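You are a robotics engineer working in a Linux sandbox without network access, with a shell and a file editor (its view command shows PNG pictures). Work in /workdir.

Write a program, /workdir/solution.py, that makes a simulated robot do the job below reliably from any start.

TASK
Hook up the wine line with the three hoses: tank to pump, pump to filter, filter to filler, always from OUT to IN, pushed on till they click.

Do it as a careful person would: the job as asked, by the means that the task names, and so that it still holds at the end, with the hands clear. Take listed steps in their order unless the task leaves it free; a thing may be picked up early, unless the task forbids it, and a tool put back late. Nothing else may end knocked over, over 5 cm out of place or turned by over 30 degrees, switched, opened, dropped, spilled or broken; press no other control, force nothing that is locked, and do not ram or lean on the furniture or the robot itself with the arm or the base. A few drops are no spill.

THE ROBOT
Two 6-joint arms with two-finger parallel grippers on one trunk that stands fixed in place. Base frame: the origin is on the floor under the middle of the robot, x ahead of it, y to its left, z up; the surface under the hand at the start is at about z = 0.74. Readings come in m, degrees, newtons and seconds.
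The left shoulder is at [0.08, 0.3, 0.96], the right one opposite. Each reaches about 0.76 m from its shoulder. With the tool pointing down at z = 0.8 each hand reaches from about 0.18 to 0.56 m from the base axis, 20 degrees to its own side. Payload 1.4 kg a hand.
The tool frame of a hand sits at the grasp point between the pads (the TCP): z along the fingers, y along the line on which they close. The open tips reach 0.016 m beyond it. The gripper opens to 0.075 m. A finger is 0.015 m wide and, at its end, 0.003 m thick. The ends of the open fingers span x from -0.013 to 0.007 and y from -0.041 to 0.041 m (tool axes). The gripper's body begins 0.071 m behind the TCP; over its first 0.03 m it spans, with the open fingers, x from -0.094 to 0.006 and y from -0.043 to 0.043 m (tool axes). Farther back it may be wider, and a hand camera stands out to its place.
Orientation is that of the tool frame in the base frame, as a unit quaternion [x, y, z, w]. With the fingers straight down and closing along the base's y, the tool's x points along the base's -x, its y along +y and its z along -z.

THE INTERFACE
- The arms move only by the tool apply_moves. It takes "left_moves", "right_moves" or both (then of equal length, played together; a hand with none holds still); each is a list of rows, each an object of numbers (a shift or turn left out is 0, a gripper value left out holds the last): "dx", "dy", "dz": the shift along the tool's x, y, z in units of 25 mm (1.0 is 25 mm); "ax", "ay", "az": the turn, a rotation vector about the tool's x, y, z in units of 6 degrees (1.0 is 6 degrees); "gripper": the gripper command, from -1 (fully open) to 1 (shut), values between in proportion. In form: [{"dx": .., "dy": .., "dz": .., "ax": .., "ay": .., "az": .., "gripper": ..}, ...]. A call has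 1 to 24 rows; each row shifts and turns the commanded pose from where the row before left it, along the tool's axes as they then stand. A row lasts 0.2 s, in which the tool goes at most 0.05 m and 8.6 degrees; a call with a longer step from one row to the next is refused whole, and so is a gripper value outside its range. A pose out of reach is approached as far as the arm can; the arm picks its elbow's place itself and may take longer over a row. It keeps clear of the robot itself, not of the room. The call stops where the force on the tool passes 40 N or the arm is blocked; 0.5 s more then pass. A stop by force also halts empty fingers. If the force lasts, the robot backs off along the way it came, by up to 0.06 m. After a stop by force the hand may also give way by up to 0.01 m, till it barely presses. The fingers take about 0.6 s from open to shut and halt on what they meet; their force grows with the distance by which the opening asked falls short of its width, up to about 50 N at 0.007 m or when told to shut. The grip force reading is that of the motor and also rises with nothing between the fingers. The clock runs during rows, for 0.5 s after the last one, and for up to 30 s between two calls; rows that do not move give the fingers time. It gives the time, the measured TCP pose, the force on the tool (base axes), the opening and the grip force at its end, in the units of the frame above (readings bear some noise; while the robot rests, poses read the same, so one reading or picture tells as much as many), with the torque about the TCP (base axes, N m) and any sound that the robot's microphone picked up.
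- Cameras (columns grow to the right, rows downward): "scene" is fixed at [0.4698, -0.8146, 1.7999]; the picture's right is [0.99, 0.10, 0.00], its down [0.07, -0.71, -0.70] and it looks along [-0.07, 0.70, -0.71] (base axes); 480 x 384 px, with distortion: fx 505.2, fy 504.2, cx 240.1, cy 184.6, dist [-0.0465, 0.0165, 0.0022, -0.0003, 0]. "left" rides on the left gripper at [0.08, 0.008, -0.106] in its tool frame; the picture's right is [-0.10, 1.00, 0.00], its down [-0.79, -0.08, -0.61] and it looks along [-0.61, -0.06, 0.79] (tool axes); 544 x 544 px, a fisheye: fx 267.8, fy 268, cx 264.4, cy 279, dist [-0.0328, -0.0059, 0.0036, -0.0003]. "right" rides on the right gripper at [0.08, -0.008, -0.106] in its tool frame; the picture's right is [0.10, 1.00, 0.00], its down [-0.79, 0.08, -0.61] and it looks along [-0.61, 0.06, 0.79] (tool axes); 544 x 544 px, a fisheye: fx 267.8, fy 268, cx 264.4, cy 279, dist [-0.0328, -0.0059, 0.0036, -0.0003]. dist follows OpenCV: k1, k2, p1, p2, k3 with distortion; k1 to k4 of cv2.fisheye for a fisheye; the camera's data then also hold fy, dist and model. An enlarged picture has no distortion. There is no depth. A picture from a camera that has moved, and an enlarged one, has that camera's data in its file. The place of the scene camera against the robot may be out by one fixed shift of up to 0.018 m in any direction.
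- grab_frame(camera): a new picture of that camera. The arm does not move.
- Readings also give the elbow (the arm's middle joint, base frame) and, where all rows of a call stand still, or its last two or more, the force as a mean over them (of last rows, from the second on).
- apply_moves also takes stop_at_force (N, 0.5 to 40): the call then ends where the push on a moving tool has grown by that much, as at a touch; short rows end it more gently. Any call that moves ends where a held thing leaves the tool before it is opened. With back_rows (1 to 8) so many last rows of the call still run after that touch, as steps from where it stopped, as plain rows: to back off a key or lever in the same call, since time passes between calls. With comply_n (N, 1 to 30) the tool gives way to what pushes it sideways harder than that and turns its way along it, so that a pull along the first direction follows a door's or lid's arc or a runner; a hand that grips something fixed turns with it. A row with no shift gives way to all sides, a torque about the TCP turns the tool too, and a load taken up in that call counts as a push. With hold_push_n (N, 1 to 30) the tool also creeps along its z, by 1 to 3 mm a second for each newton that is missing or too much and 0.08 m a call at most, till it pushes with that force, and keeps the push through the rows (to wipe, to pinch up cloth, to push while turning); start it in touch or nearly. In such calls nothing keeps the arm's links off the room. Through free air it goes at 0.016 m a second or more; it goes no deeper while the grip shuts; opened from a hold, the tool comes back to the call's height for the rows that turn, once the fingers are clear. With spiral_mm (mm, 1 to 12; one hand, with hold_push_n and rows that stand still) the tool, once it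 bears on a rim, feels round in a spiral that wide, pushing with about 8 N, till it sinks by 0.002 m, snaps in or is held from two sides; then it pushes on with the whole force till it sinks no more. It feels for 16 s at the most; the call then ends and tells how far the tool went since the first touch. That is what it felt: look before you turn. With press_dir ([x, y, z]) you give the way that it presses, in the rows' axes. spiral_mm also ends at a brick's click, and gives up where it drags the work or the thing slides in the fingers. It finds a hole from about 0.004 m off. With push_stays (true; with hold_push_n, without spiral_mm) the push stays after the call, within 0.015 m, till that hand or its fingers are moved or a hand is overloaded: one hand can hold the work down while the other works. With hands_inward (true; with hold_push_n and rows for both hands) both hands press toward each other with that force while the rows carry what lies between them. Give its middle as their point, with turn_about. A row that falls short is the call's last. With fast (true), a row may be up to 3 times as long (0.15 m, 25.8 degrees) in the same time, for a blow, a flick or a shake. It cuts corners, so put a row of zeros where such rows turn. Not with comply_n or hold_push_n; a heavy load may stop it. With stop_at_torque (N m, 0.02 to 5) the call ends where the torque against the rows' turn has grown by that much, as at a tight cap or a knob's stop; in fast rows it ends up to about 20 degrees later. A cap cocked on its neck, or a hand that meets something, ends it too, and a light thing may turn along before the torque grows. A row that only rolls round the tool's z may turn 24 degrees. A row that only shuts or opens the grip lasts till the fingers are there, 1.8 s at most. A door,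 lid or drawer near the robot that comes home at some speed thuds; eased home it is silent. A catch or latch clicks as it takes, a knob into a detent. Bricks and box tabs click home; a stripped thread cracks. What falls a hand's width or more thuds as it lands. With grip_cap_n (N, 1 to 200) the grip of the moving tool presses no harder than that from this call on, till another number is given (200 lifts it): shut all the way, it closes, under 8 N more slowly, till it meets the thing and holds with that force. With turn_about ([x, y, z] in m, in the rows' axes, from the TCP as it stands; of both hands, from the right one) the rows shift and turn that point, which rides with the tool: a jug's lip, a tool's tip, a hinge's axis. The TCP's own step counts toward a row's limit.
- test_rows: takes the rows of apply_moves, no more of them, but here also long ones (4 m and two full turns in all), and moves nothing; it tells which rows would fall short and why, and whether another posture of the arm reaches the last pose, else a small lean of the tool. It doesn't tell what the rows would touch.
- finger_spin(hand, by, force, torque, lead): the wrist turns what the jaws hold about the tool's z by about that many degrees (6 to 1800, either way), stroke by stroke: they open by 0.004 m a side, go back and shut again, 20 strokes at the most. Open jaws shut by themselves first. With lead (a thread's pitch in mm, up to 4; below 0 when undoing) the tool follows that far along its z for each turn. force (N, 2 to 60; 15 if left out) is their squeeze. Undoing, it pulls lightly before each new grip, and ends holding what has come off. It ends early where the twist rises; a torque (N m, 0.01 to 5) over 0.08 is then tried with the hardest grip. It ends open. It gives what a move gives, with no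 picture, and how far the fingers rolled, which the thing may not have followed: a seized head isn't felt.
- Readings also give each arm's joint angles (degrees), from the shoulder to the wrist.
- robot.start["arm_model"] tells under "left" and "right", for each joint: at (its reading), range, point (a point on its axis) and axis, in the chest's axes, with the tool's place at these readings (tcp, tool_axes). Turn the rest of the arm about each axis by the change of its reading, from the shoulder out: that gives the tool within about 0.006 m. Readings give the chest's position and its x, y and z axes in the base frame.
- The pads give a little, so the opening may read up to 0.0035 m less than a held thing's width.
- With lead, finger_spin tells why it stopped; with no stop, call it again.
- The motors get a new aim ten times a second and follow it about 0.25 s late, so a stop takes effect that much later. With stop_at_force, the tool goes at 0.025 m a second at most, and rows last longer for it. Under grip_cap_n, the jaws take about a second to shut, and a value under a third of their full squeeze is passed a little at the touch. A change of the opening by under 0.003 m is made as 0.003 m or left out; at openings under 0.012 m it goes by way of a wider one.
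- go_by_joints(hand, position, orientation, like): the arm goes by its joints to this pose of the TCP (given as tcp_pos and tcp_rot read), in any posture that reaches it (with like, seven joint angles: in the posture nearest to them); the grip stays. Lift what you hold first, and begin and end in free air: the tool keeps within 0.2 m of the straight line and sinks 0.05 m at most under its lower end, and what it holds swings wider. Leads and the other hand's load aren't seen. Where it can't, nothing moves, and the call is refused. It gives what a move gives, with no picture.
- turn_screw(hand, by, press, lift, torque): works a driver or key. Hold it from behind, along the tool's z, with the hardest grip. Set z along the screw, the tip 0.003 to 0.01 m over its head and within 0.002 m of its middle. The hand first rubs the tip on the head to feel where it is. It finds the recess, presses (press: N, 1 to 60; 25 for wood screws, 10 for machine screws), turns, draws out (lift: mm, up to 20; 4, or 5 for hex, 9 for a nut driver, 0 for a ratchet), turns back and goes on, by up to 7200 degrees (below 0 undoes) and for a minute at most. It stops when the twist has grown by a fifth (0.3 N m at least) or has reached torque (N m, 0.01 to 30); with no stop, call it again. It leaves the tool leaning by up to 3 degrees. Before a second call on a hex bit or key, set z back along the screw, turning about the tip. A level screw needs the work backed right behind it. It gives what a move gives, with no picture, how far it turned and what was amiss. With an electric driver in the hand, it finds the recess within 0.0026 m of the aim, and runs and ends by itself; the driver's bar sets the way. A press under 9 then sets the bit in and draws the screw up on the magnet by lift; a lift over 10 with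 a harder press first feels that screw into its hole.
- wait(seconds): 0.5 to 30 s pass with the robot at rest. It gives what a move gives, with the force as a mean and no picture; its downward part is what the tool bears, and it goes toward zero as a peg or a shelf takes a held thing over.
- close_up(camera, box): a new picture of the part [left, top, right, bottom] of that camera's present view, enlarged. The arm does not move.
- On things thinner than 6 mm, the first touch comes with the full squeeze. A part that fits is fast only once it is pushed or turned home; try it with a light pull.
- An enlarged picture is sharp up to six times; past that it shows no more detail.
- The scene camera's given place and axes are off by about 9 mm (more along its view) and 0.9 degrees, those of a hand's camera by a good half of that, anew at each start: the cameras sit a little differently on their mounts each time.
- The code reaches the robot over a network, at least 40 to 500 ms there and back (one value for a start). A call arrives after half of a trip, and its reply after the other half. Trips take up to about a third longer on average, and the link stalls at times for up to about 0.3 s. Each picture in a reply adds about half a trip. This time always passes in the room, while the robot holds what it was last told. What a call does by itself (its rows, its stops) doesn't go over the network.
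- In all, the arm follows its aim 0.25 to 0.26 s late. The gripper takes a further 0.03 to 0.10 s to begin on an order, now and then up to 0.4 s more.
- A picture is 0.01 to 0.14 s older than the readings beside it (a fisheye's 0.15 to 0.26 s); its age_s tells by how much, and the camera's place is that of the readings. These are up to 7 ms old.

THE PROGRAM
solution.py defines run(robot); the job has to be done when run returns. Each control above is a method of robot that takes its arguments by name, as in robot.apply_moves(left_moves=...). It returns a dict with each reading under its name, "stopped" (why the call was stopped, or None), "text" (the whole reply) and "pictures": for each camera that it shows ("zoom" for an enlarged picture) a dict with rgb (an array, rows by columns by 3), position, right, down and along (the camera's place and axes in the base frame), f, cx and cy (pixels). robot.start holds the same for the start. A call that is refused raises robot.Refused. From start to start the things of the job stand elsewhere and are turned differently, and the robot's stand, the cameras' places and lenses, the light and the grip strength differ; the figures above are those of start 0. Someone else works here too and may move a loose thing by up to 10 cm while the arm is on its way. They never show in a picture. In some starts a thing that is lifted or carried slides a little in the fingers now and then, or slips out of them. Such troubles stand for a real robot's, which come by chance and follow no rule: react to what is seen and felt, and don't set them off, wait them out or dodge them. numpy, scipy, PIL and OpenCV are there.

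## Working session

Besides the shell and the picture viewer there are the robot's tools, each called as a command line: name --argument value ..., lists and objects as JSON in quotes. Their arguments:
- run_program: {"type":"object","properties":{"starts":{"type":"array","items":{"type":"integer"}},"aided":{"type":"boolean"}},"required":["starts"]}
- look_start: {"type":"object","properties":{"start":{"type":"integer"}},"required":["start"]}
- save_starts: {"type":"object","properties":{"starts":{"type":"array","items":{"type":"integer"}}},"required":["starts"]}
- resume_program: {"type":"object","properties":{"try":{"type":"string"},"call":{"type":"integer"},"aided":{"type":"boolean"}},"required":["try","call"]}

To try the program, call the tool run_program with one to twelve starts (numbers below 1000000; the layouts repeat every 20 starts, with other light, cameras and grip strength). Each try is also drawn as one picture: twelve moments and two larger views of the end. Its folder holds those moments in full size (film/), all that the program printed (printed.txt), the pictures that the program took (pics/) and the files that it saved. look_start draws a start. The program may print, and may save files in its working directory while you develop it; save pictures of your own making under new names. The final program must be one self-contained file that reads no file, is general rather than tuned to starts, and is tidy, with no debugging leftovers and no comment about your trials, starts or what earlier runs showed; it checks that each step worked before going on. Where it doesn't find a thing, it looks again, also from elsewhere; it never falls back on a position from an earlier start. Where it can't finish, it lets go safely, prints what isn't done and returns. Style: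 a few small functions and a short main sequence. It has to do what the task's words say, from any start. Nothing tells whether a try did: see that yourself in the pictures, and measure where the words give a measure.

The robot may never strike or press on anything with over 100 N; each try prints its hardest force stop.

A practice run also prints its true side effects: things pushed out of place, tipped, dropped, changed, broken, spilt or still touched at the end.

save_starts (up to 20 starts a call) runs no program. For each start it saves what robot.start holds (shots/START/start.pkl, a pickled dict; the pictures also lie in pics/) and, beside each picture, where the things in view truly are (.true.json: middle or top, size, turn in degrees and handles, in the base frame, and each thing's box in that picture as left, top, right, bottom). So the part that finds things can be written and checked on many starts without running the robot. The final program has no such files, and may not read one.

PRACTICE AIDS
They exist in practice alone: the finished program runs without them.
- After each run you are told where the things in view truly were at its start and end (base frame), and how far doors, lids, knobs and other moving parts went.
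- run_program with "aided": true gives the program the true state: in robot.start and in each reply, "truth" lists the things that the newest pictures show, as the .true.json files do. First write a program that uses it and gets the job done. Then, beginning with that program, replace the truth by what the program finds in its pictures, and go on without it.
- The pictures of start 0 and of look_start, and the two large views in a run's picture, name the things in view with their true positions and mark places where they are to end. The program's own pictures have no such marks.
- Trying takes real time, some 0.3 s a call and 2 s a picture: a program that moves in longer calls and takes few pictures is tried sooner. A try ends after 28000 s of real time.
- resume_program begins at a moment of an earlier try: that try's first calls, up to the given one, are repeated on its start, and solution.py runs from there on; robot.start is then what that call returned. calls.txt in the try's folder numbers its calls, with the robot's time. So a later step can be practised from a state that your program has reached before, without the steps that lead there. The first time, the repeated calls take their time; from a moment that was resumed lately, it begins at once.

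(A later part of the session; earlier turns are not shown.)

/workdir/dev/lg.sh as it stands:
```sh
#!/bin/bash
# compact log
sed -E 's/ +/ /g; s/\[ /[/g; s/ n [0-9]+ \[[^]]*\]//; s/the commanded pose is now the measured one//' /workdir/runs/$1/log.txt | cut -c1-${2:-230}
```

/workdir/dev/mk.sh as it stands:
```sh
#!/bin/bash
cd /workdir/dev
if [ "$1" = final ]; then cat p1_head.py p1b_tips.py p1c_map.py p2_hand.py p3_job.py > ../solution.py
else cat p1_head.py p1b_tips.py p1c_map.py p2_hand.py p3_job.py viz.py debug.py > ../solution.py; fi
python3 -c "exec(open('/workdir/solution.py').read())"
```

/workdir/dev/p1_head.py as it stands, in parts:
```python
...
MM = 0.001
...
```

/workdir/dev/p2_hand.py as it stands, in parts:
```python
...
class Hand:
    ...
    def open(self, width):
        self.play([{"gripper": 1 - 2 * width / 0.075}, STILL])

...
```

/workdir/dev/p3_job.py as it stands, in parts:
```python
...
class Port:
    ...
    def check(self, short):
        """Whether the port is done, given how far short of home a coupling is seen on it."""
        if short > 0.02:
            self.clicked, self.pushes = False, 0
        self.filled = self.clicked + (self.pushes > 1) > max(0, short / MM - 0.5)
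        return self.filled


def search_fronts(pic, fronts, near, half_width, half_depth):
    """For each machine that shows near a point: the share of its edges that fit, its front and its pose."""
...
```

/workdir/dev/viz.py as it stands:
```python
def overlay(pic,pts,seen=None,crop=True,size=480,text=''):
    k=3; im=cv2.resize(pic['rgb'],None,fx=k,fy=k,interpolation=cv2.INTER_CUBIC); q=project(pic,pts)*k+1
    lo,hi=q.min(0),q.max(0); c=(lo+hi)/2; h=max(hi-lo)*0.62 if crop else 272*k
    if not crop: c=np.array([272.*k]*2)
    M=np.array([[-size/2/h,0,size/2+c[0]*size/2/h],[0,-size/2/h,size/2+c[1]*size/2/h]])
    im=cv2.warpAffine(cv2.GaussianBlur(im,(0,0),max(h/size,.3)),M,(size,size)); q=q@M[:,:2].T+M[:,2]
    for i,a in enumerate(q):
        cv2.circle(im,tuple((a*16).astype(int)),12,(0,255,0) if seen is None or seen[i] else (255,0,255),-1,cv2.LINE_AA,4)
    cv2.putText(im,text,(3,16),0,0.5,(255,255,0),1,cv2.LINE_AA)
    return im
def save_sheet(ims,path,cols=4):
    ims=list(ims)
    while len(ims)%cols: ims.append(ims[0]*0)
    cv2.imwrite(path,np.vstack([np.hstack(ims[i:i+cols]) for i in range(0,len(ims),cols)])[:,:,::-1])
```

```bash
cd /workdir; dev/lg.sh 028_start19 200 | grep "joined\|pull\|push \|end for\|way_out\|^[A-Z]\|!.*stopped=s\|pop\|occupant.*short [-0-9]" | sed -n 1,200p | cut -c1-170; for s in 4 18 7; do echo == $s; dev/lg.sh 028_start$s 200 | grep "joined\|pull\|pop" | cut -c1-150;  dev/lg.sh 028_start$s 200 | grep "occupant.*short [-0-9]" | awk '{printf "%s_%s:%s ", $3,$4,$6}'; echo; done
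```

```text
 end for TANK OUT [387. 257.3] 4 hindrance 0.1 room 24
 push TANK OUT clicked=True [[-9,1,6],[-5,0,-2],[-9,0,-4],[-6,-1,-12],[-4,1,-4],[-6,-1,-6],[-7,-1,-6],[-10,0,0],[-14,0,-1],[-12,1,-3],[-13,-1,0],[-16,0,0],[-20,1,1],[-16,
 occupant t=175.7 TANK OUT short -0.6 share 0.85
 end for PUMP IN [455. -27.3] -4 hindrance 0.0 room 36
 push PUMP IN clicked=True [[-4,-1,0],[-6,3,1],[-10,-1,0],[-9,-4,-2],[-12,0,-2],[-14,0,1],[-14,-4,1],[-22,4,4],[-21,-2,2],[-16,-4,2],[-23,4,3],[-26,-1,6],[-12,3,1],[-4,-3
 occupant t=278.6 PUMP IN short -0.2 share 0.90
 joined False 293
 joined False 358
 joined False 278
PUMP IN: this is not the hose from TANK OUT
 occupant t=331.3 PUMP IN short -1.1 share 0.92
 ! t=368.0 left stopped=None heard=pop F=[-0.4, 0.5, 1.5]
 pull PUMP IN [[1,0,1],[-1,3,1],[6,2,0],[7,1,0],[12,0,2],[14,-2,0],[15,2,5],[16,1,2],[0,0,2]]
 end for PUMP IN [401.9 77.5] -20 hindrance 0.0 room 45
 push PUMP IN clicked=True [[-7,2,2],[-2,-7,-2],[-5,0,1],[-8,-2,0],[-9,-3,-1],[-14,1,0],[-20,2,1],[-16,-2,3],[-18,0,-1],[-20,-2,3],[-22,1,0],[-6,-2,1]]
 occupant t=470.4 PUMP IN short -0.2 share 0.90
 joined True 10
 end for PUMP OUT [430.6 50. ] 12 hindrance 1.7 room 18
 way_out grip [-84.9 3.2 0. ] tilt -8 shift [-50. -20. 0.]
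 end for PUMP OUT [384.6 36. ] 12 hindrance 0.3 room 23
 push PUMP OUT clicked=True [[-1,-3,0],[-7,1,-2],[-9,1,0],[-6,-3,-1],[-8,0,-2],[-11,-1,-5],[-12,1,-1],[-13,-3,-1],[-16,0,0],[-22,1,3],[-17,-2,5],[-16,-2,-1],[-22,2,0],[-2
 occupant t=660.8 PUMP OUT short 0.0 share 0.92
 end for FILTER IN [442.6 -255.8] -56 hindrance 1.3 room 11
 way_out grip [-69. -0.6 0. ] tilt 45 shift [-10. -30. 0.]
 end for FILTER IN [427.1 -291.6] -68 hindrance 1.6 room 19
 way_out grip [-77. 0.9 0. ] tilt 45 shift [0. -50. 0.]
 end for FILTER IN [414. -316.9] -84 hindrance 0.9 room 25
 ! t=813.7 right stopped=stopped in row 5 (right hand): the held thing left the tool;  heard=None F=[-0.7, 0.4, -2.1]
FILTER IN: the right hand was stopped: stopped in row 5 (right hand): the held thing left the tool; 
 end for FILTER IN [427.3 -310.7] -80 hindrance 1.2 room 14
 push FILTER IN clicked=True [[-1,2,-1],[0,2,-2],[-9,-3,1],[-7,2,0],[-10,-2,-3],[-13,-2,-3],[-8,4,-3],[-14,-2,-2],[-16,3,0],[-20,-4,3],[-21,1,4],[-21,0,2],[-16,4,0],[-19,
 occupant t=931.4 FILTER IN short -0.2 share 0.85
 joined False 11
 joined False 13
 joined False 11
FILTER IN: this is not the hose from PUMP OUT
 occupant t=987.0 FILTER IN short -0.3 share 0.88
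 ! t=1024.2 right stopped=None heard=pop F=[0.6, 0.2, 3.5]
 pull FILTER IN [[0,-1,1],[5,2,1],[7,0,0],[14,2,0],[16,-1,0],[16,-2,1],[14,0,3],[14,-2,5],[1,0,4]]
 end for FILTER IN [400.8 -124.6] -8 hindrance 1.6 room 38
 push FILTER IN clicked=True [[-1,4,0],[-4,-2,-1],[-10,-1,0],[-6,3,-2],[-11,-3,-2],[-12,1,1],[-16,1,0],[-16,-1,-2],[-18,2,4],[-18,1,1],[-20,0,0],[-20,-2,-1],[-20,0,2],[-2
 occupant t=1124.5 FILTER IN short -0.3 share 0.90
 joined False 7
 joined True 9
 end for FILTER OUT [501.9 -138.5] -20 hindrance 22.3 room -62
 way_out grip [-68.9 3.9 0. ] tilt 45 shift [-80. 20. 0.]
 end for FILTER OUT [428.3 -103.2] -16 hindrance 0.2 room 15
FILTER OUT: the coupling is not where it was
 end for FILTER OUT [423.9 -104.5] -20 hindrance 0.1 room 16
FILTER OUT: the coupling is not where it was
 end for FILTER OUT [470.8 -107.4] 8 hindrance 8.5 room -23
 way_out grip [-59.4 8.9 0. ] tilt 45 shift [-10. 60. 0.]
 end for FILTER OUT [467. -52.] 0 hindrance 0.1 room 25
 push FILTER OUT clicked=True [[1,1,-2],[-3,-2,-1],[-2,0,-1],[-10,1,-2],[-10,-1,-1],[-6,1,-3],[-5,2,-5],[-11,-1,-3],[-15,-2,0],[-12,3,4],[-18,-3,0],[-19,-1,0],[-20,3,0],[
 occupant t=1484.4 FILTER OUT short -0.3 share 0.91
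 end for FILLER IN [352.1 -294.1] -32 hindrance 0.1 room 7
 push FILLER IN clicked=True [[-7,0,-2],[-6,-2,1],[-7,1,-5],[-9,1,-2],[-6,-1,-2],[-5,0,-4],[-7,0,0],[-12,0,-6],[-16,1,-1],[-14,-2,-2],[-19,1,0],[-24,-1,5],[-20,0,-1],[-21
 occupant t=1596.6 FILLER IN short -0.2 share 0.94
 joined True 10
 occupant t=1616.6 TANK OUT short -0.8 share 0.86
 occupant t=1622.7 PUMP IN short -0.7 share 0.91
 occupant t=1628.0 PUMP OUT short 0.2 share 0.92
 occupant t=1638.8 FILTER IN short 1.7 share 0.89
 occupant t=1644.5 FILTER IN short 1.7 share 0.81
 ! t=1687.8 right stopped=stopped in row 4 (right hand): the force on the tool passed its limit at 40 N (the readings are from after the stop);  heard=None F=[-0.3, 1.3, 
 push FILTER IN clicked=False [[-7,-2,2],[-6,3,2],[-12,-1,6],[-13,2,-2],[-13,0,-3],[-18,-3,-1],[-20,0,2],[-20,1,4],[-19,4,2],[-23,1,2],[-28,-4,4],[0,1,2]]
 occupant t=1695.9 FILTER IN short -0.2 share 0.89
 joined True 8
 occupant t=1713.5 FILTER OUT short -0.2 share 0.90
 occupant t=1719.2 FILLER IN short -0.2 share 0.94
 occupant t=1727.2 TANK OUT short -0.3 share 0.87
 occupant t=1733.3 PUMP IN short -0.6 share 0.93
 occupant t=1738.4 PUMP OUT short -0.0 share 0.92
 occupant t=1748.3 FILTER IN short -0.1 share 0.89
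 occupant t=1753.5 FILTER OUT short -0.3 share 0.88
 occupant t=1759.1 FILLER IN short -0.2 share 0.95
The line is hooked up.
== 4
 joined False 748
 joined False 993
 joined False 591
 ! t=363.2 left stopped=None heard=pop F=[1.2, 0.2, 1.2]
 pull PUMP IN [[-1,2,1],[7,-4,0],[9,2,1],[8,1,0],[12,3,0],[17,0,0],[18,0,1],[18,0,3],[1,0,1]]
 joined True 9
 joined False 113
 joined False 167
 joined False 82
 ! t=849.2 right stopped=None heard=pop F=[1.4, -0.9, 2.4]
 pull FILTER IN [[1,1,2],[2,-3,1],[4,0,1],[7,-2,-1],[13,1,1],[14,1,0],[15,-1,1],[18,-1,3],[16,0,2],[1,-1,2]]
 joined True 7
 joined True 7
TANK_OUT:0.0 PUMP_IN:-0.1 PUMP_IN:-0.4 PUMP_IN:-0.3 PUMP_OUT:-0.3 FILTER_IN:-0.2 FILTER_IN:-0.1 FILTER_IN:-0.3 FILTER_OUT:0.1 FILLER_IN:-0.2 TANK_OUT:-0.1 PUMP_IN:-0.6 PUMP_OUT:-0.5 FILTER_IN:-0.3 FILTER_OUT:-0.1 FILLER_IN:-0.2 
== 18
 joined False 261
 joined False 278
 joined False 159
 ! t=301.5 left stopped=None heard=pop F=[-0.2, 1.2, 1.4]
 pull PUMP IN [[-1,2,-1],[2,0,1],[6,1,2],[7,1,0],[13,-2,2],[15,1,2],[17,0,3],[0,1,1]]
 joined True 7
 joined False 16
 joined False 16
 joined False 27
 ! t=756.0 right stopped=None heard=pop F=[-2.0, -2.0, 3.2]
 pull FILTER IN [[0,-1,2],[3,2,2],[5,-4,0],[11,0,1],[13,-2,1],[13,0,0],[17,2,0],[20,-1,4],[-2,-2,3]]
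 joined True 14
 joined True 16
TANK_OUT:-0.1 PUMP_IN:-0.4 PUMP_IN:-0.2 PUMP_IN:-0.4 PUMP_OUT:-0.4 FILTER_IN:-0.5 FILTER_IN:0.2 FILTER_IN:-0.5 FILTER_OUT:0.2 FILLER_IN:-0.6 TANK_OUT:-0.3 PUMP_IN:-0.5 PUMP_OUT:-0.6 FILTER_IN:-0.1 FILTER_OUT:0.1 FILLER_IN:-0.6 
== 7
 joined False 652
 joined False 748
 joined False 498
 ! t=314.4 left stopped=None heard=pop F=[0.7, 1.0, 0.7]
 pull PUMP IN [[2,0,2],[1,0,1],[5,0,1],[7,0,2],[12,1,0],[14,1,-1],[15,2,2],[14,1,4],[1,1,1]]
 joined True 10
 joined False 85
 joined False 78
 joined False 102
 ! t=701.6 left stopped=None heard=pop F=[-0.5, 1.1, 2.2]
 pull FILTER IN [[2,0,1],[5,-2,2],[8,1,0],[9,2,0],[13,2,0],[18,-1,0],[18,3,3],[0,1,2]]
 joined True 10
 joined True 8
TANK_OUT:-0.1 PUMP_IN:0.1 PUMP_IN:-0.1 PUMP_IN:-0.1 PUMP_OUT:-0.1 FILTER_IN:-0.2 FILTER_IN:-0.2 FILTER_IN:-0.1 FILTER_OUT:-0.2 FILLER_IN:-0.2 TANK_OUT:-0.2 PUMP_IN:-0.3 PUMP_OUT:-0.1 FILTER_IN:0.8 FILTER_OUT:-0.3 FILLER_IN:-0.0 
```

View /workdir/runs/028_start19/maps.png

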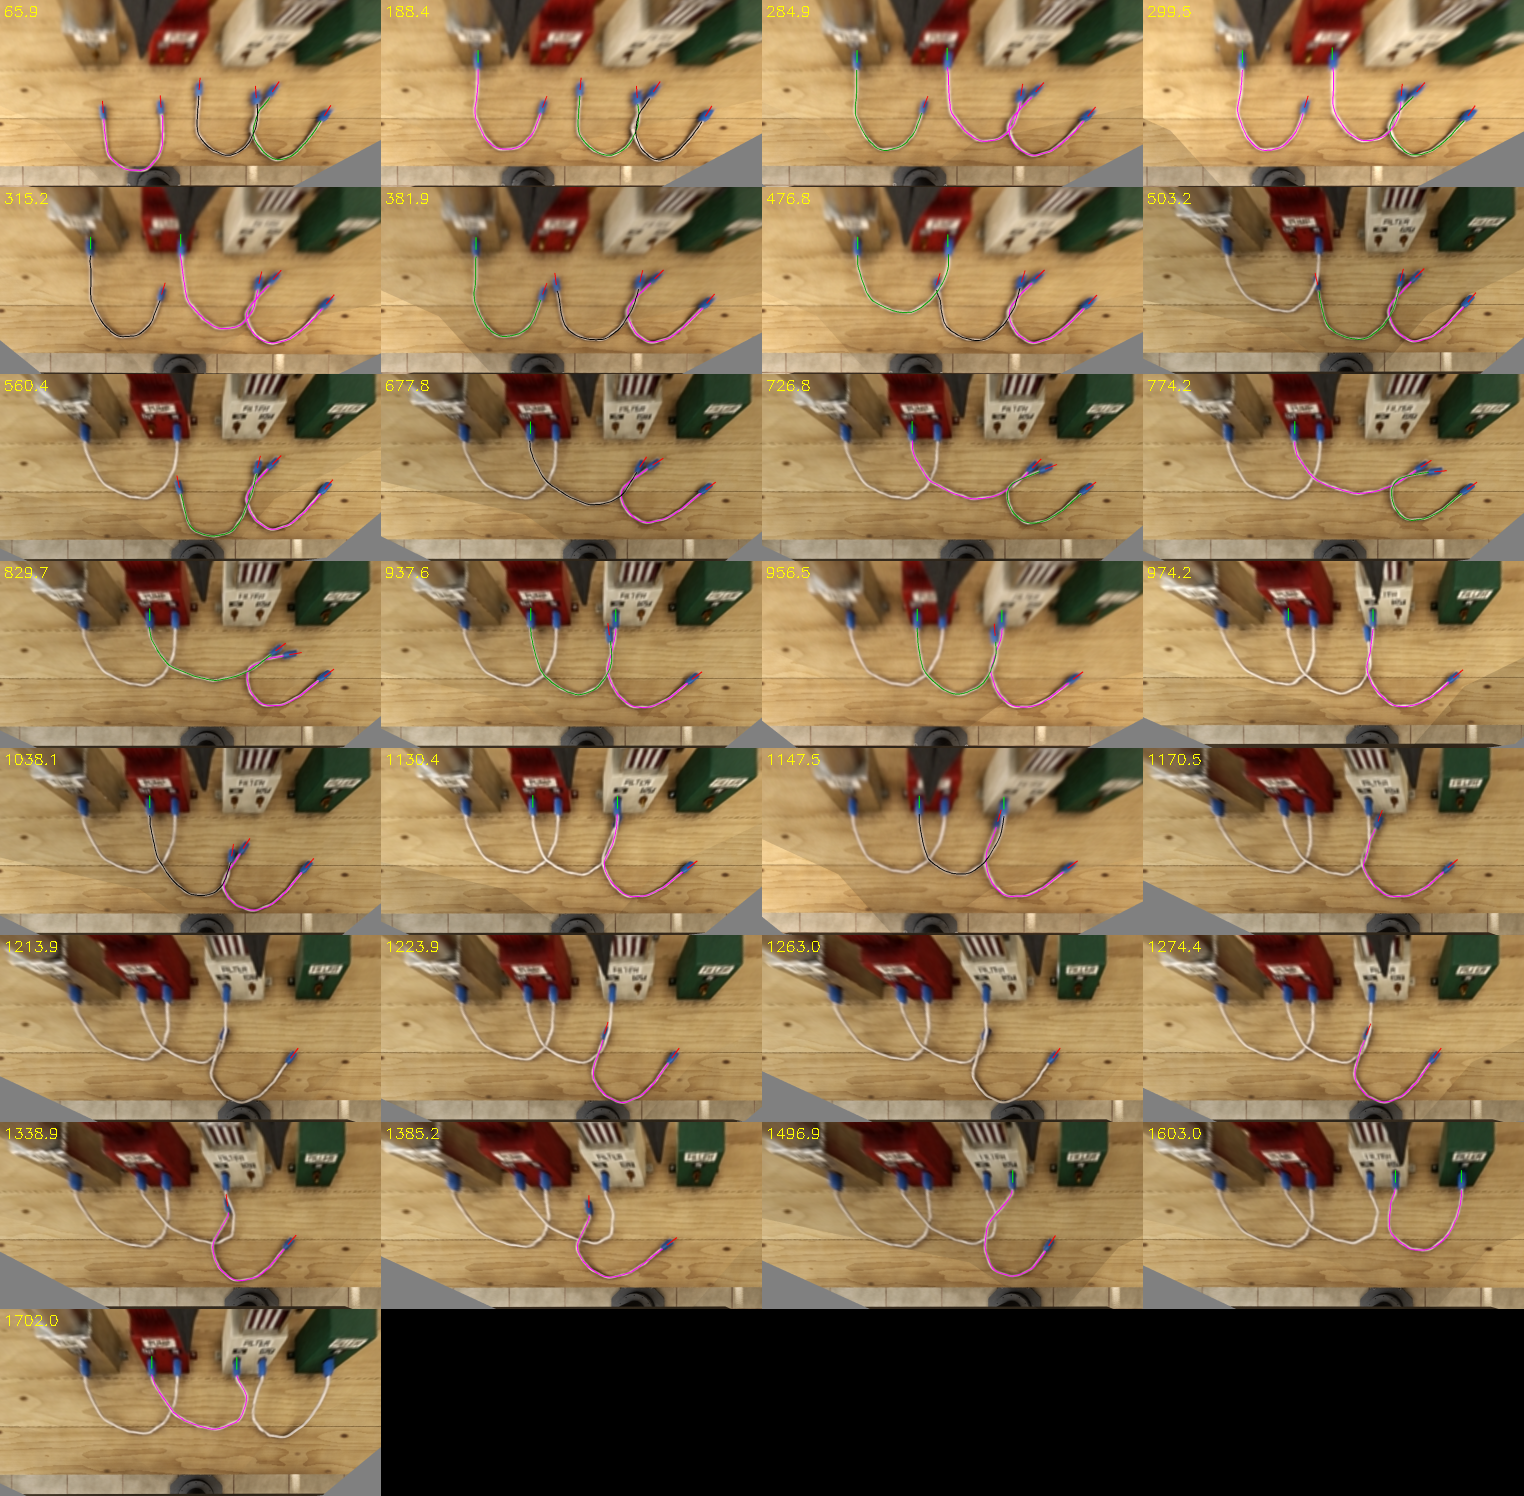

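```bash
cd /workdir; grep -h "occupant.*short [-0-9]" runs/02[678]*/log.txt | awk '{print $6}' | sort -n | uniq -c | awk '{printf "%s:%s ", $2,$1}'; echo; grep -H "occupant.*short \(0.[5-9]\|[1-9]\)" runs/02[678]*/log.txt | cut -c1-120
```

```text
-1.1:1 -0.8:1 -0.7:3 -0.6:10 -0.5:9 -0.4:12 -0.3:32 -0.2:59 -0.1:76 -0.0:20 0.0:23 0.1:14 0.2:6 0.3:3 0.5:1 0.7:1 0.8:3 1.7:2 2.0:2 
runs/026_start10/log.txt:  occupant t=735.9 FILTER OUT short 0.7 share 0.88
runs/026_start10/log.txt:  occupant t=853.0 FILTER OUT short 0.5 share 0.86
runs/026_start8/log.txt:  occupant t=663.5 FILTER OUT short 0.8 share 0.86
runs/026_start8/log.txt:  occupant t=784.1 FILTER OUT short 0.8 share 0.86
runs/027_start14/log.txt:  occupant t=704.3 PUMP IN short 2.0 share 0.92
runs/027_start14/log.txt:  occupant t=707.8 PUMP IN short 2.0 share 0.87
runs/028_start19/log.txt:  occupant t=1638.8 FILTER IN short 1.7 share 0.89
runs/028_start19/log.txt:  occupant t=1644.5 FILTER IN short 1.7 share 0.81
runs/028_start7/log.txt:  occupant t=1084.8 FILTER IN short 0.8 share 0.94
```

```bash
cd /workdir/dev; python3 - <<'E'
p='p3_job.py'; s=open(p).read()
a='''        """Whether the port is done, given how far short of home a coupling is seen on it."""
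        if short > 0.02:
            self.clicked, self.pushes = False, 0
        self.filled = self.clicked + (self.pushes > 1) > max(0, short / MM - 0.5)
'''
b='''        """Whether the port is done, given how far short of home a coupling is seen on it.

        A click may go unheard, and a small gap that outlasts push after push is an error of sight.
        """
        if short > 0.02:
            self.clicked, self.pushes = False, 0
        self.filled = (self.clicked or self.pushes > 1) and short < min(0.1 + 0.5 * self.pushes, 2) * MM
'''
assert a in s; open(p,'w').write(s.replace(a,b))
E
./mk.sh
```

```text
(no output)
```

run_program --starts '[20,21,22,25,26,28,30,32,33,34,37,39]'

```text
start 20: the program ran to its end; ended at 913 s after 528 calls; force stops 0; side effects: none; picture: runs/029_start20/film.png
truly, at the start (base frame, m): wine hose middle [0.351, 0.334, 0.746]; hose coupling middle [0.465, 0.394, 0.749], turned -94.0 degrees; hose coupling middle [0.455, 0.225, 0.749], turned -94.0 degrees; wine hose middle [0.302, 0.107, 0.745]; hose coupling middle [0.371, 0.229, 0.749], turned -67.0 degrees; hose coupling middle [0.439, 0.072, 0.749], turned -67.0 degrees; wine hose middle [0.262, -0.163, 0.745]; hose coupling middle [0.37, -0.073, 0.749], turned -87.0 degrees; hose coupling middle [0.377, -0.243, 0.749], turned -87.0 degrees
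truly, at the end (base frame, m): wine hose middle [0.398, 0.328, 0.777]; hose coupling middle [0.485, 0.42, 0.79], turned -90.0 degrees; hose coupling middle [0.485, 0.182, 0.79], turned -91.0 degrees; wine hose middle [0.382, 0.14, 0.765]; hose coupling middle [0.485, 0.248, 0.79], turned -90.0 degrees; hose coupling middle [0.485, 0.028, 0.79], turned -91.0 degrees; wine hose middle [0.377, -0.123, 0.766]; hose coupling middle [0.485, -0.038, 0.79], turned -90.0 degrees; hose coupling middle [0.485, -0.21, 0.79], turned -90.0 degrees
[496.0] FILTER IN: the coupling has slid too far in the fingers
[753.3] FILLER IN: the coupling is not where it was
[908.1] The line is hooked up.
[912.4] real 1427

start 21: the program ran to its end; ended at 872 s after 466 calls; force stops 0; side effects: none; picture: runs/029_start21/film.png
truly, at the start (base frame, m): wine hose middle [0.315, 0.252, 0.745]; hose coupling middle [0.433, 0.326, 0.749], turned -95.0 degrees; hose coupling middle [0.418, 0.157, 0.749], turned -95.0 degrees; wine hose middle [0.257, -0.017, 0.744]; hose coupling middle [0.319, 0.109, 0.749], turned -64.0 degrees; hose coupling middle [0.395, -0.043, 0.749], turned -64.0 degrees; wine hose middle [0.236, -0.248, 0.744]; hose coupling middle [0.355, -0.176, 0.749], turned -96.0 degrees; hose coupling middle [0.338, -0.344, 0.749], turned -96.0 degrees
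truly, at the end (base frame, m): wine hose middle [0.385, 0.146, 0.77]; hose coupling middle [0.485, 0.27, 0.79], turned -90.0 degrees; hose coupling middle [0.485, 0.032, 0.79], turned -90.0 degrees; wine hose middle [0.382, -0.01, 0.765]; hose coupling middle [0.485, 0.098, 0.79], turned -91.0 degrees; hose coupling middle [0.485, -0.122, 0.79], turned -90.0 degrees; wine hose middle [0.377, -0.273, 0.766]; hose coupling middle [0.485, -0.188, 0.79], turned -89.0 degrees; hose coupling middle [0.485, -0.36, 0.79], turned -90.0 degrees
[867.6] The line is hooked up.
[871.8] real 1263

start 22: the program ran to its end; ended at 804 s after 532 calls; force stops 0; side effects: none; picture: runs/029_start22/film.png
truly, at the start (base frame, m): wine hose middle [0.316, 0.308, 0.747]; hose coupling middle [0.39, 0.426, 0.749], turned -68.0 degrees; hose coupling middle [0.45, 0.27, 0.75], turned -70.0 degrees; wine hose middle [0.369, 0.186, 0.745]; hose coupling middle [0.508, 0.197, 0.749], turned -123.0 degrees; hose coupling middle [0.416, 0.054, 0.749], turned -122.0 degrees; wine hose middle [0.341, -0.097, 0.745]; hose coupling middle [0.481, -0.086, 0.749], turned -123.0 degrees; hose coupling middle [0.389, -0.229, 0.749], turned -123.0 degrees
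truly, at the end (base frame, m): wine hose middle [0.434, 0.301, 0.769]; hose coupling middle [0.535, 0.42, 0.79], turned -90.0 degrees; hose coupling middle [0.535, 0.182, 0.79], turned -90.0 degrees; wine hose middle [0.432, 0.142, 0.764]; hose coupling middle [0.535, 0.248, 0.79], turned -90.0 degrees; hose coupling middle [0.535, 0.028, 0.79], turned -91.0 degrees; wine hose middle [0.427, -0.124, 0.766]; hose coupling middle [0.535, -0.038, 0.79], turned -89.0 degrees; hose coupling middle [0.535, -0.21, 0.79], turned -90.0 degrees
[799.9] The line is hooked up.
[803.5] real 1367

start 25: the program ran to its end; ended at 801 s after 513 calls; force stops 0; side effects: none; picture: runs/029_start25/film.png
truly, at the start (base frame, m): wine hose middle [0.361, 0.178, 0.745]; hose coupling middle [0.425, 0.299, 0.749], turned -63.0 degrees; hose coupling middle [0.501, 0.147, 0.749], turned -63.0 degrees; wine hose middle [0.328, -0.023, 0.745]; hose coupling middle [0.389, 0.093, 0.749], turned -60.0 degrees; hose coupling middle [0.474, -0.055, 0.749], turned -60.0 degrees; wine hose middle [0.261, -0.213, 0.745]; hose coupling middle [0.345, -0.101, 0.749], turned -74.0 degrees; hose coupling middle [0.392, -0.265, 0.749], turned -74.0 degrees
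truly, at the end (base frame, m): wine hose middle [0.383, 0.155, 0.769]; hose coupling middle [0.485, 0.27, 0.79], turned -90.0 degrees; hose coupling middle [0.485, 0.032, 0.79], turned -90.0 degrees; wine hose middle [0.383, 0.0, 0.766]; hose coupling middle [0.485, 0.098, 0.79], turned -90.0 degrees; hose coupling middle [0.485, -0.122, 0.79], turned -90.0 degrees; wine hose middle [0.377, -0.274, 0.766]; hose coupling middle [0.485, -0.188, 0.79], turned -89.0 degrees; hose coupling middle [0.485, -0.36, 0.79], turned -90.0 degrees
[798.0] The line is hooked up.
[801.1] real 1250

start 26: the program ran to its end; ended at 981 s after 512 calls; force stops 0; side effects: none; picture: runs/029_start26/film.png
truly, at the start (base frame, m): wine hose middle [0.284, 0.198, 0.744]; hose coupling middle [0.392, 0.286, 0.749], turned -88.0 degrees; hose coupling middle [0.398, 0.117, 0.749], turned -88.0 degrees; wine hose middle [0.346, 0.102, 0.747]; hose coupling middle [0.487, 0.125, 0.749], turned -117.0 degrees; hose coupling middle [0.402, -0.024, 0.749], turned -117.0 degrees; wine hose middle [0.429, -0.181, 0.745]; hose coupling middle [0.497, -0.058, 0.749], turned -66.0 degrees; hose coupling middle [0.565, -0.214, 0.749], turned -66.0 degrees
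truly, at the end (base frame, m): wine hose middle [0.435, 0.201, 0.765]; hose coupling middle [0.535, 0.32, 0.79], turned -90.0 degrees; hose coupling middle [0.535, 0.082, 0.79], turned -90.0 degrees; wine hose middle [0.432, 0.039, 0.767]; hose coupling middle [0.535, 0.148, 0.79], turned -90.0 degrees; hose coupling middle [0.535, -0.072, 0.79], turned -89.0 degrees; wine hose middle [0.427, -0.223, 0.766]; hose coupling middle [0.535, -0.138, 0.79], turned -90.0 degrees; hose coupling middle [0.535, -0.31, 0.79], turned -90.0 degrees
[976.0] The line is hooked up.
[980.7] real 1418

start 28: the program ran to its end; ended at 1078 s after 671 calls; force stops 1, the hardest at 40 N; side effects: none; picture: runs/029_start28/film.png
truly, at the start (base frame, m): wine hose middle [0.258, 0.138, 0.745]; hose coupling middle [0.358, 0.235, 0.749], turned -83.0 degrees; hose coupling middle [0.379, 0.066, 0.749], turned -83.0 degrees; wine hose middle [0.317, -0.01, 0.745]; hose coupling middle [0.463, 0.017, 0.749], turned -122.0 degrees; hose coupling middle [0.374, -0.128, 0.749], turned -122.0 degrees; wine hose middle [0.311, -0.367, 0.745]; hose coupling middle [0.354, -0.234, 0.749], turned -55.0 degrees; hose coupling middle [0.452, -0.373, 0.749], turned -55.0 degrees
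truly, at the end (base frame, m): wine hose middle [0.385, 0.101, 0.766]; hose coupling middle [0.485, 0.22, 0.79], turned -90.0 degrees; hose coupling middle [0.485, -0.018, 0.79], turned -90.0 degrees; wine hose middle [0.382, -0.074, 0.766]; hose coupling middle [0.485, 0.048, 0.79], turned -90.0 degrees; hose coupling middle [0.485, -0.172, 0.79], turned -90.0 degrees; wine hose middle [0.377, -0.323, 0.766]; hose coupling middle [0.485, -0.238, 0.79], turned -90.0 degrees; hose coupling middle [0.485, -0.41, 0.79], turned -91.0 degrees
[454.8] PUMP OUT: the fingers do not get round the coupling
[1074.9] The line is hooked up.
[1077.7] real 1698

start 30: the program ran to its end; ended at 1137 s after 616 calls; force stops 0; side effects: none; picture: runs/029_start30/film.png
truly, at the start (base frame, m): wine hose middle [0.376, 0.166, 0.745]; hose coupling middle [0.455, 0.282, 0.749], turned -71.0 degrees; hose coupling middle [0.509, 0.121, 0.749], turned -71.0 degrees; wine hose middle [0.272, -0.073, 0.745]; hose coupling middle [0.349, 0.042, 0.749], turned -71.0 degrees; hose coupling middle [0.407, -0.118, 0.749], turned -71.0 degrees; wine hose middle [0.248, -0.237, 0.744]; hose coupling middle [0.371, -0.167, 0.749], turned -95.0 degrees; hose coupling middle [0.347, -0.334, 0.749], turned -98.0 degrees
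truly, at the end (base frame, m): wine hose middle [0.387, 0.103, 0.769]; hose coupling middle [0.485, 0.22, 0.79], turned -90.0 degrees; hose coupling middle [0.485, -0.018, 0.79], turned -91.0 degrees; wine hose middle [0.382, -0.061, 0.765]; hose coupling middle [0.485, 0.048, 0.79], turned -91.0 degrees; hose coupling middle [0.485, -0.172, 0.79], turned -90.0 degrees; wine hose middle [0.377, -0.323, 0.766]; hose coupling middle [0.485, -0.238, 0.79], turned -90.0 degrees; hose coupling middle [0.485, -0.41, 0.79], turned -90.0 degrees
[303.4] PUMP IN: the coupling has slid too far in the fingers
[808.3] FILTER OUT: the right hand was stopped: stopped in row 5 (right hand): the held thing left the tool; the commanded pose is now the measured one
[861.8] FILTER OUT: the coupling is not where it was
[1132.7] The line is hooked up.
[1136.5] real 1605

start 32: the program ran to its end; ended at 874 s after 503 calls; force stops 0; side effects: none; picture: runs/029_start32/film.png
truly, at the start (base frame, m): wine hose middle [0.353, 0.333, 0.745]; hose coupling middle [0.45, 0.434, 0.749], turned -81.0 degrees; hose coupling middle [0.477, 0.267, 0.749], turned -81.0 degrees; wine hose middle [0.36, 0.048, 0.745]; hose coupling middle [0.498, 0.067, 0.749], turned -119.0 degrees; hose coupling middle [0.415, -0.081, 0.749], turned -119.0 degrees; wine hose middle [0.291, -0.203, 0.745]; hose coupling middle [0.418, -0.145, 0.749], turned -103.0 degrees; hose coupling middle [0.381, -0.311, 0.749], turned -103.0 degrees
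truly, at the end (base frame, m): wine hose middle [0.385, 0.251, 0.765]; hose coupling middle [0.485, 0.37, 0.79], turned -90.0 degrees; hose coupling middle [0.485, 0.132, 0.79], turned -90.0 degrees; wine hose middle [0.382, 0.089, 0.767]; hose coupling middle [0.485, 0.198, 0.79], turned -90.0 degrees; hose coupling middle [0.485, -0.022, 0.79], turned -90.0 degrees; wine hose middle [0.377, -0.174, 0.766]; hose coupling middle [0.485, -0.088, 0.79], turned -89.0 degrees; hose coupling middle [0.485, -0.26, 0.79], turned -89.0 degrees
[870.4] The line is hooked up.
[874.3] real 1348

start 33: the program ran to its end; ended at 826 s after 483 calls; force stops 0; side effects: none; picture: runs/029_start33/film.png
truly, at the start (base frame, m): wine hose middle [0.28, 0.11, 0.745]; hose coupling middle [0.343, 0.235, 0.749], turned -64.0 degrees; hose coupling middle [0.417, 0.082, 0.749], turned -64.0 degrees; wine hose middle [0.294, -0.093, 0.745]; hose coupling middle [0.373, 0.023, 0.749], turned -72.0 degrees; hose coupling middle [0.426, -0.139, 0.749], turned -72.0 degrees; wine hose middle [0.253, -0.318, 0.744]; hose coupling middle [0.33, -0.202, 0.749], turned -71.0 degrees; hose coupling middle [0.386, -0.362, 0.749], turned -71.0 degrees
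truly, at the end (base frame, m): wine hose middle [0.385, 0.152, 0.765]; hose coupling middle [0.485, 0.27, 0.79], turned -90.0 degrees; hose coupling middle [0.485, 0.032, 0.79], turned -91.0 degrees; wine hose middle [0.382, -0.011, 0.767]; hose coupling middle [0.485, 0.098, 0.79], turned -90.0 degrees; hose coupling middle [0.485, -0.122, 0.79], turned -90.0 degrees; wine hose middle [0.377, -0.273, 0.766]; hose coupling middle [0.485, -0.188, 0.79], turned -89.0 degrees; hose coupling middle [0.485, -0.36, 0.79], turned -90.0 degrees
[821.8] The line is hooked up.
[825.7] real 1246

start 34: the program ran to its end; ended at 1045 s after 603 calls; force stops 0; side effects: none; picture: runs/029_start34/film.png
truly, at the start (base frame, m): wine hose middle [0.42, 0.328, 0.745]; hose coupling middle [0.554, 0.367, 0.749], turned -111.0 degrees; hose coupling middle [0.493, 0.208, 0.749], turned -111.0 degrees; wine hose middle [0.375, 0.009, 0.745]; hose coupling middle [0.515, 0.013, 0.749], turned -126.0 degrees; hose coupling middle [0.416, -0.125, 0.749], turned -126.0 degrees; wine hose middle [0.276, -0.295, 0.743]; hose coupling middle [0.378, -0.2, 0.749], turned -84.0 degrees; hose coupling middle [0.396, -0.367, 0.749], turned -84.0 degrees
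truly, at the end (base frame, m): wine hose middle [0.435, 0.152, 0.765]; hose coupling middle [0.535, 0.27, 0.79], turned -90.0 degrees; hose coupling middle [0.535, 0.032, 0.79], turned -91.0 degrees; wine hose middle [0.432, -0.012, 0.767]; hose coupling middle [0.535, 0.098, 0.79], turned -90.0 degrees; hose coupling middle [0.535, -0.122, 0.79], turned -90.0 degrees; wine hose middle [0.427, -0.273, 0.766]; hose coupling middle [0.535, -0.188, 0.79], turned -90.0 degrees; hose coupling middle [0.535, -0.36, 0.79], turned -90.0 degrees
[1041.7] The line is hooked up.
[1045.3] real 1541

start 37: the program ran to its end; ended at 755 s after 435 calls; force stops 0; side effects: none; picture: runs/029_start37/film.png
truly, at the start (base frame, m): wine hose middle [0.295, 0.286, 0.745]; hose coupling middle [0.36, 0.41, 0.749], turned -64.0 degrees; hose coupling middle [0.431, 0.257, 0.75], turned -65.0 degrees; wine hose middle [0.399, 0.203, 0.745]; hose coupling middle [0.515, 0.281, 0.749], turned -94.0 degrees; hose coupling middle [0.505, 0.111, 0.749], turned -93.0 degrees; wine hose middle [0.325, -0.224, 0.745]; hose coupling middle [0.393, -0.102, 0.749], turned -66.0 degrees; hose coupling middle [0.461, -0.257, 0.749], turned -66.0 degrees
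truly, at the end (base frame, m): wine hose middle [0.434, 0.301, 0.768]; hose coupling middle [0.535, 0.42, 0.79], turned -90.0 degrees; hose coupling middle [0.535, 0.182, 0.79], turned -90.0 degrees; wine hose middle [0.432, 0.141, 0.765]; hose coupling middle [0.535, 0.248, 0.79], turned -90.0 degrees; hose coupling middle [0.535, 0.028, 0.79], turned -91.0 degrees; wine hose middle [0.427, -0.124, 0.766]; hose coupling middle [0.535, -0.038, 0.79], turned -90.0 degrees; hose coupling middle [0.535, -0.21, 0.79], turned -90.0 degrees
[750.2] The line is hooked up.
[754.5] real 1187

start 39: the program ran to its end; ended at 1159 s after 690 calls; force stops 0; side effects: none; picture: runs/029_start39/film.png
truly, at the start (base frame, m): wine hose middle [0.264, 0.166, 0.745]; hose coupling middle [0.367, 0.261, 0.749], turned -85.0 degrees; hose coupling middle [0.382, 0.091, 0.749], turned -85.0 degrees; wine hose middle [0.312, -0.1, 0.746]; hose coupling middle [0.435, -0.021, 0.749], turned -91.0 degrees; hose coupling middle [0.41, -0.188, 0.751], turned -89.0 degrees; wine hose middle [0.297, -0.258, 0.748]; hose coupling middle [0.429, -0.234, 0.749], turned -121.0 degrees; hose coupling middle [0.358, -0.39, 0.749], turned -122.0 degrees
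truly, at the end (base frame, m): wine hose middle [0.385, 0.152, 0.765]; hose coupling middle [0.485, 0.27, 0.79], turned -90.0 degrees; hose coupling middle [0.485, 0.032, 0.79], turned -90.0 degrees; wine hose middle [0.334, 0.051, 0.758]; hose coupling middle [0.485, 0.098, 0.79], turned -90.0 degrees; hose coupling middle [0.389, -0.063, 0.751], turned -107.0 degrees; wine hose middle [0.356, -0.016, 0.751]; hose coupling middle [0.384, -0.082, 0.75], turned 60.0 degrees; hose coupling middle [0.341, -0.131, 0.751], turned -37.0 degrees
[652.4] FILTER OUT: the fingers do not get round the coupling
[690.6] FILTER OUT: the fingers do not get round the coupling
[729.4] FILTER OUT: the fingers do not get round the coupling
[810.0] FILTER OUT: the fingers do not get round the coupling
[848.6] FILTER OUT: the fingers do not get round the coupling
[887.6] FILTER OUT: the fingers do not get round the coupling
[983.6] FILTER OUT: the fingers do not get round the coupling
[1023.8] FILTER OUT: the fingers do not get round the coupling
[1093.8] FILTER OUT: the fingers do not get round the coupling
[1155.0] Not done: FILTER OUT could not be hooked up. Open ports: ['FILTER OUT', 'FILLER IN']
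[1159.2] real 1760
```

```bash
cd /workdir; dev/lg.sh 029_start39 200 | grep "joined\|pull\|push \|end for\|way_out\|drift\|feel\|width\|^[A-Z]\|!\|occupant.*short [-0-9]" | sed -n '14,200p' | cut -c1-150
```

```text
 end for PUMP OUT [461. -22.] 0 hindrance 0.0 room 33
 feel t=290.4 False off by [1.1 0.4 0.3] F [-0.9 0.3 1.5]
 width 0.0166
 ! t=329.4 left stopped=None heard=snap F=[-21.6, -0.4, 0.2]
 push PUMP OUT clicked=True [[-1,-4,-1],[-6,3,1],[-6,-1,0],[-10,-1,-2],[-7,1,-3],[-8,-3,-2],[-14,2,-2],[-16,0,1],[-19,-1,1],[-19,0,2],[-22,-2,4],[-16,
 occupant t=344.5 PUMP OUT short 0.1 share 0.91
 end for FILTER IN [442.8 -208.9] -28 hindrance 1.5 room 33
 way_out grip [-45. -0.9 0. ] tilt 45 shift [20. 30. 0.]
 drift [7. -1. 0.]
 feel t=379.0 True off by [1.2 0.4 8. ] F [-0.1 1.5 2.8]
 width 0.0063
 end for FILTER IN [467.4 -175.7] -24 hindrance 1.5 room 12
 way_out grip [-45. -0.9 0. ] tilt 45 shift [-40. 30. 0.]
 drift [6. 0. 0.]
 feel t=419.5 True off by [0.4 0.2 8.5] F [-2.6 1.6 1.9]
 width 0.0059
 end for FILTER IN [430.3 -137.2] -16 hindrance 1.4 room 55
 feel t=465.9 True off by [-0.5 0.9 3.3] F [-1.7 0.6 3.5]
 width 0.0166
 ! t=507.2 right stopped=None heard=snap F=[-19.9, -1.0, -1.0]
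 push FILTER IN clicked=True [[-5,0,0],[-4,1,-2],[-6,1,-1],[-6,1,-1],[-8,0,-1],[-9,0,-3],[-8,3,-3],[-14,-3,-3],[-16,0,0],[-17,1,0],[-19,1,4],[-20,1,3]
 occupant t=522.2 FILTER IN short -0.1 share 0.89
 joined True 8
 end for FILTER OUT [502.6 -180.2] -40 hindrance 26.1 room -78
 way_out grip [-101.3 2.5 0. ] tilt 45 shift [-50. -30. 0.]
 drift [5. -6. 0.]
 feel t=566.4 True off by [0.6 -0.2 9. ] F [-1.6 -0.1 1.9]
 width 0.0074
 ! t=571.7 right stopped=None heard=pop F=[0.9, 0.6, -1.4]
 end for FILTER OUT [453.9 -160.5] -20 hindrance 6.5 room -14
 way_out grip [-53.1 -2. 0. ] tilt 45 shift [-40. 50. 0.]
 drift [12. -4. 0.]
 feel t=605.3 True off by [0.5 -0.5 8.5] F [-1. 1.4 0.9]
 width 0.0059
 end for FILTER OUT [418.3 -103.2] -16 hindrance 1.8 room 25
 feel t=649.2 False off by [7.1 6.4 4.5] F [-0.5 0.4 4. ]
FILTER OUT: the fingers do not get round the coupling
 end for FILTER OUT [415.9 -108.5] -20 hindrance 1.8 room 24
 feel t=687.4 False off by [9.1 10.2 5.1] F [0.2 0.9 5.2]
FILTER OUT: the fingers do not get round the coupling
 end for FILTER OUT [413.4 -115.7] -24 hindrance 1.8 room 23
 feel t=726.1 False off by [9.5 10.3 5.2] F [0.9 2.4 4.9]
FILTER OUT: the fingers do not get round the coupling
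 end for FILTER OUT [413.4 -117.7] -24 hindrance 1.8 room 23
 way_out grip [-45.3 -3.1 0. ] tilt 45 shift [-10. 70. 0.]
 drift [12. -8. 0.]
 feel t=760.9 True off by [-0.1 -1.3 9.7] F [-1.7 4.2 0.3]
 width 0.0059
 end for FILTER OUT [407.9 -48.5] -20 hindrance 1.8 room 51
 feel t=806.8 True off by [2.8 7.7 13.2] F [0.8 2.1 0.3]
FILTER OUT: the fingers do not get round the coupling
 end for FILTER OUT [407.9 -50.5] -20 hindrance 1.8 room 51
 feel t=845.4 True off by [3.2 6.4 13.8] F [-1.5 -1.2 1.9]
FILTER OUT: the fingers do not get round the coupling
 end for FILTER OUT [408.3 -47.2] -16 hindrance 1.8 room 48
 feel t=884.4 False off by [4.8 6.4 2.3] F [-1.3 0.2 3.4]
FILTER OUT: the fingers do not get round the coupling
 end for FILTER OUT [407.9 -54.5] -20 hindrance 1.8 room 51
 way_out grip [-54.1 -2.4 0. ] tilt -8 shift [-30. 80. 0.]
 drift [-2. -5. 0.]
 feel t=918.9 True off by [-0.2 0.4 9.5] F [1.1 1. 2.1]
 width 0.0063
 end for FILTER OUT [378.3 16.8] -16 hindrance 1.8 room 18
 feel t=980.5 True off by [-2.5 0.2 12.1] F [-2.3 -3.9 3.6]
FILTER OUT: the fingers do not get round the coupling
 end for FILTER OUT [380.3 20.8] -16 hindrance 1.8 room 20
 feel t=1020.6 True off by [0.4 3.4 13.7] F [0.6 2.9 1.6]
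FILTER OUT: the fingers do not get round the coupling
 end for FILTER OUT [377.9 19.5] -20 hindrance 1.8 room 21
 feel t=1091.0 False off by [5.2 7.4 3.7] F [-0.5 1. 3.6]
FILTER OUT: the fingers do not get round the coupling
 end for FILTER OUT [378.3 10.8] -16 hindrance 1.8 room 18
 way_out grip [-36.7 -1.5 0. ] tilt -8 shift [30. -80. 0.]
 drift [-2. -2. 0.]
 feel t=1140.8 True off by [-1.2 0.7 10.1] F [3.2 2.2 3.1]
 width 0.0089
Not done: FILTER OUT could not be hooked up. Open ports: ['FILTER OUT', 'FILLER IN']
```

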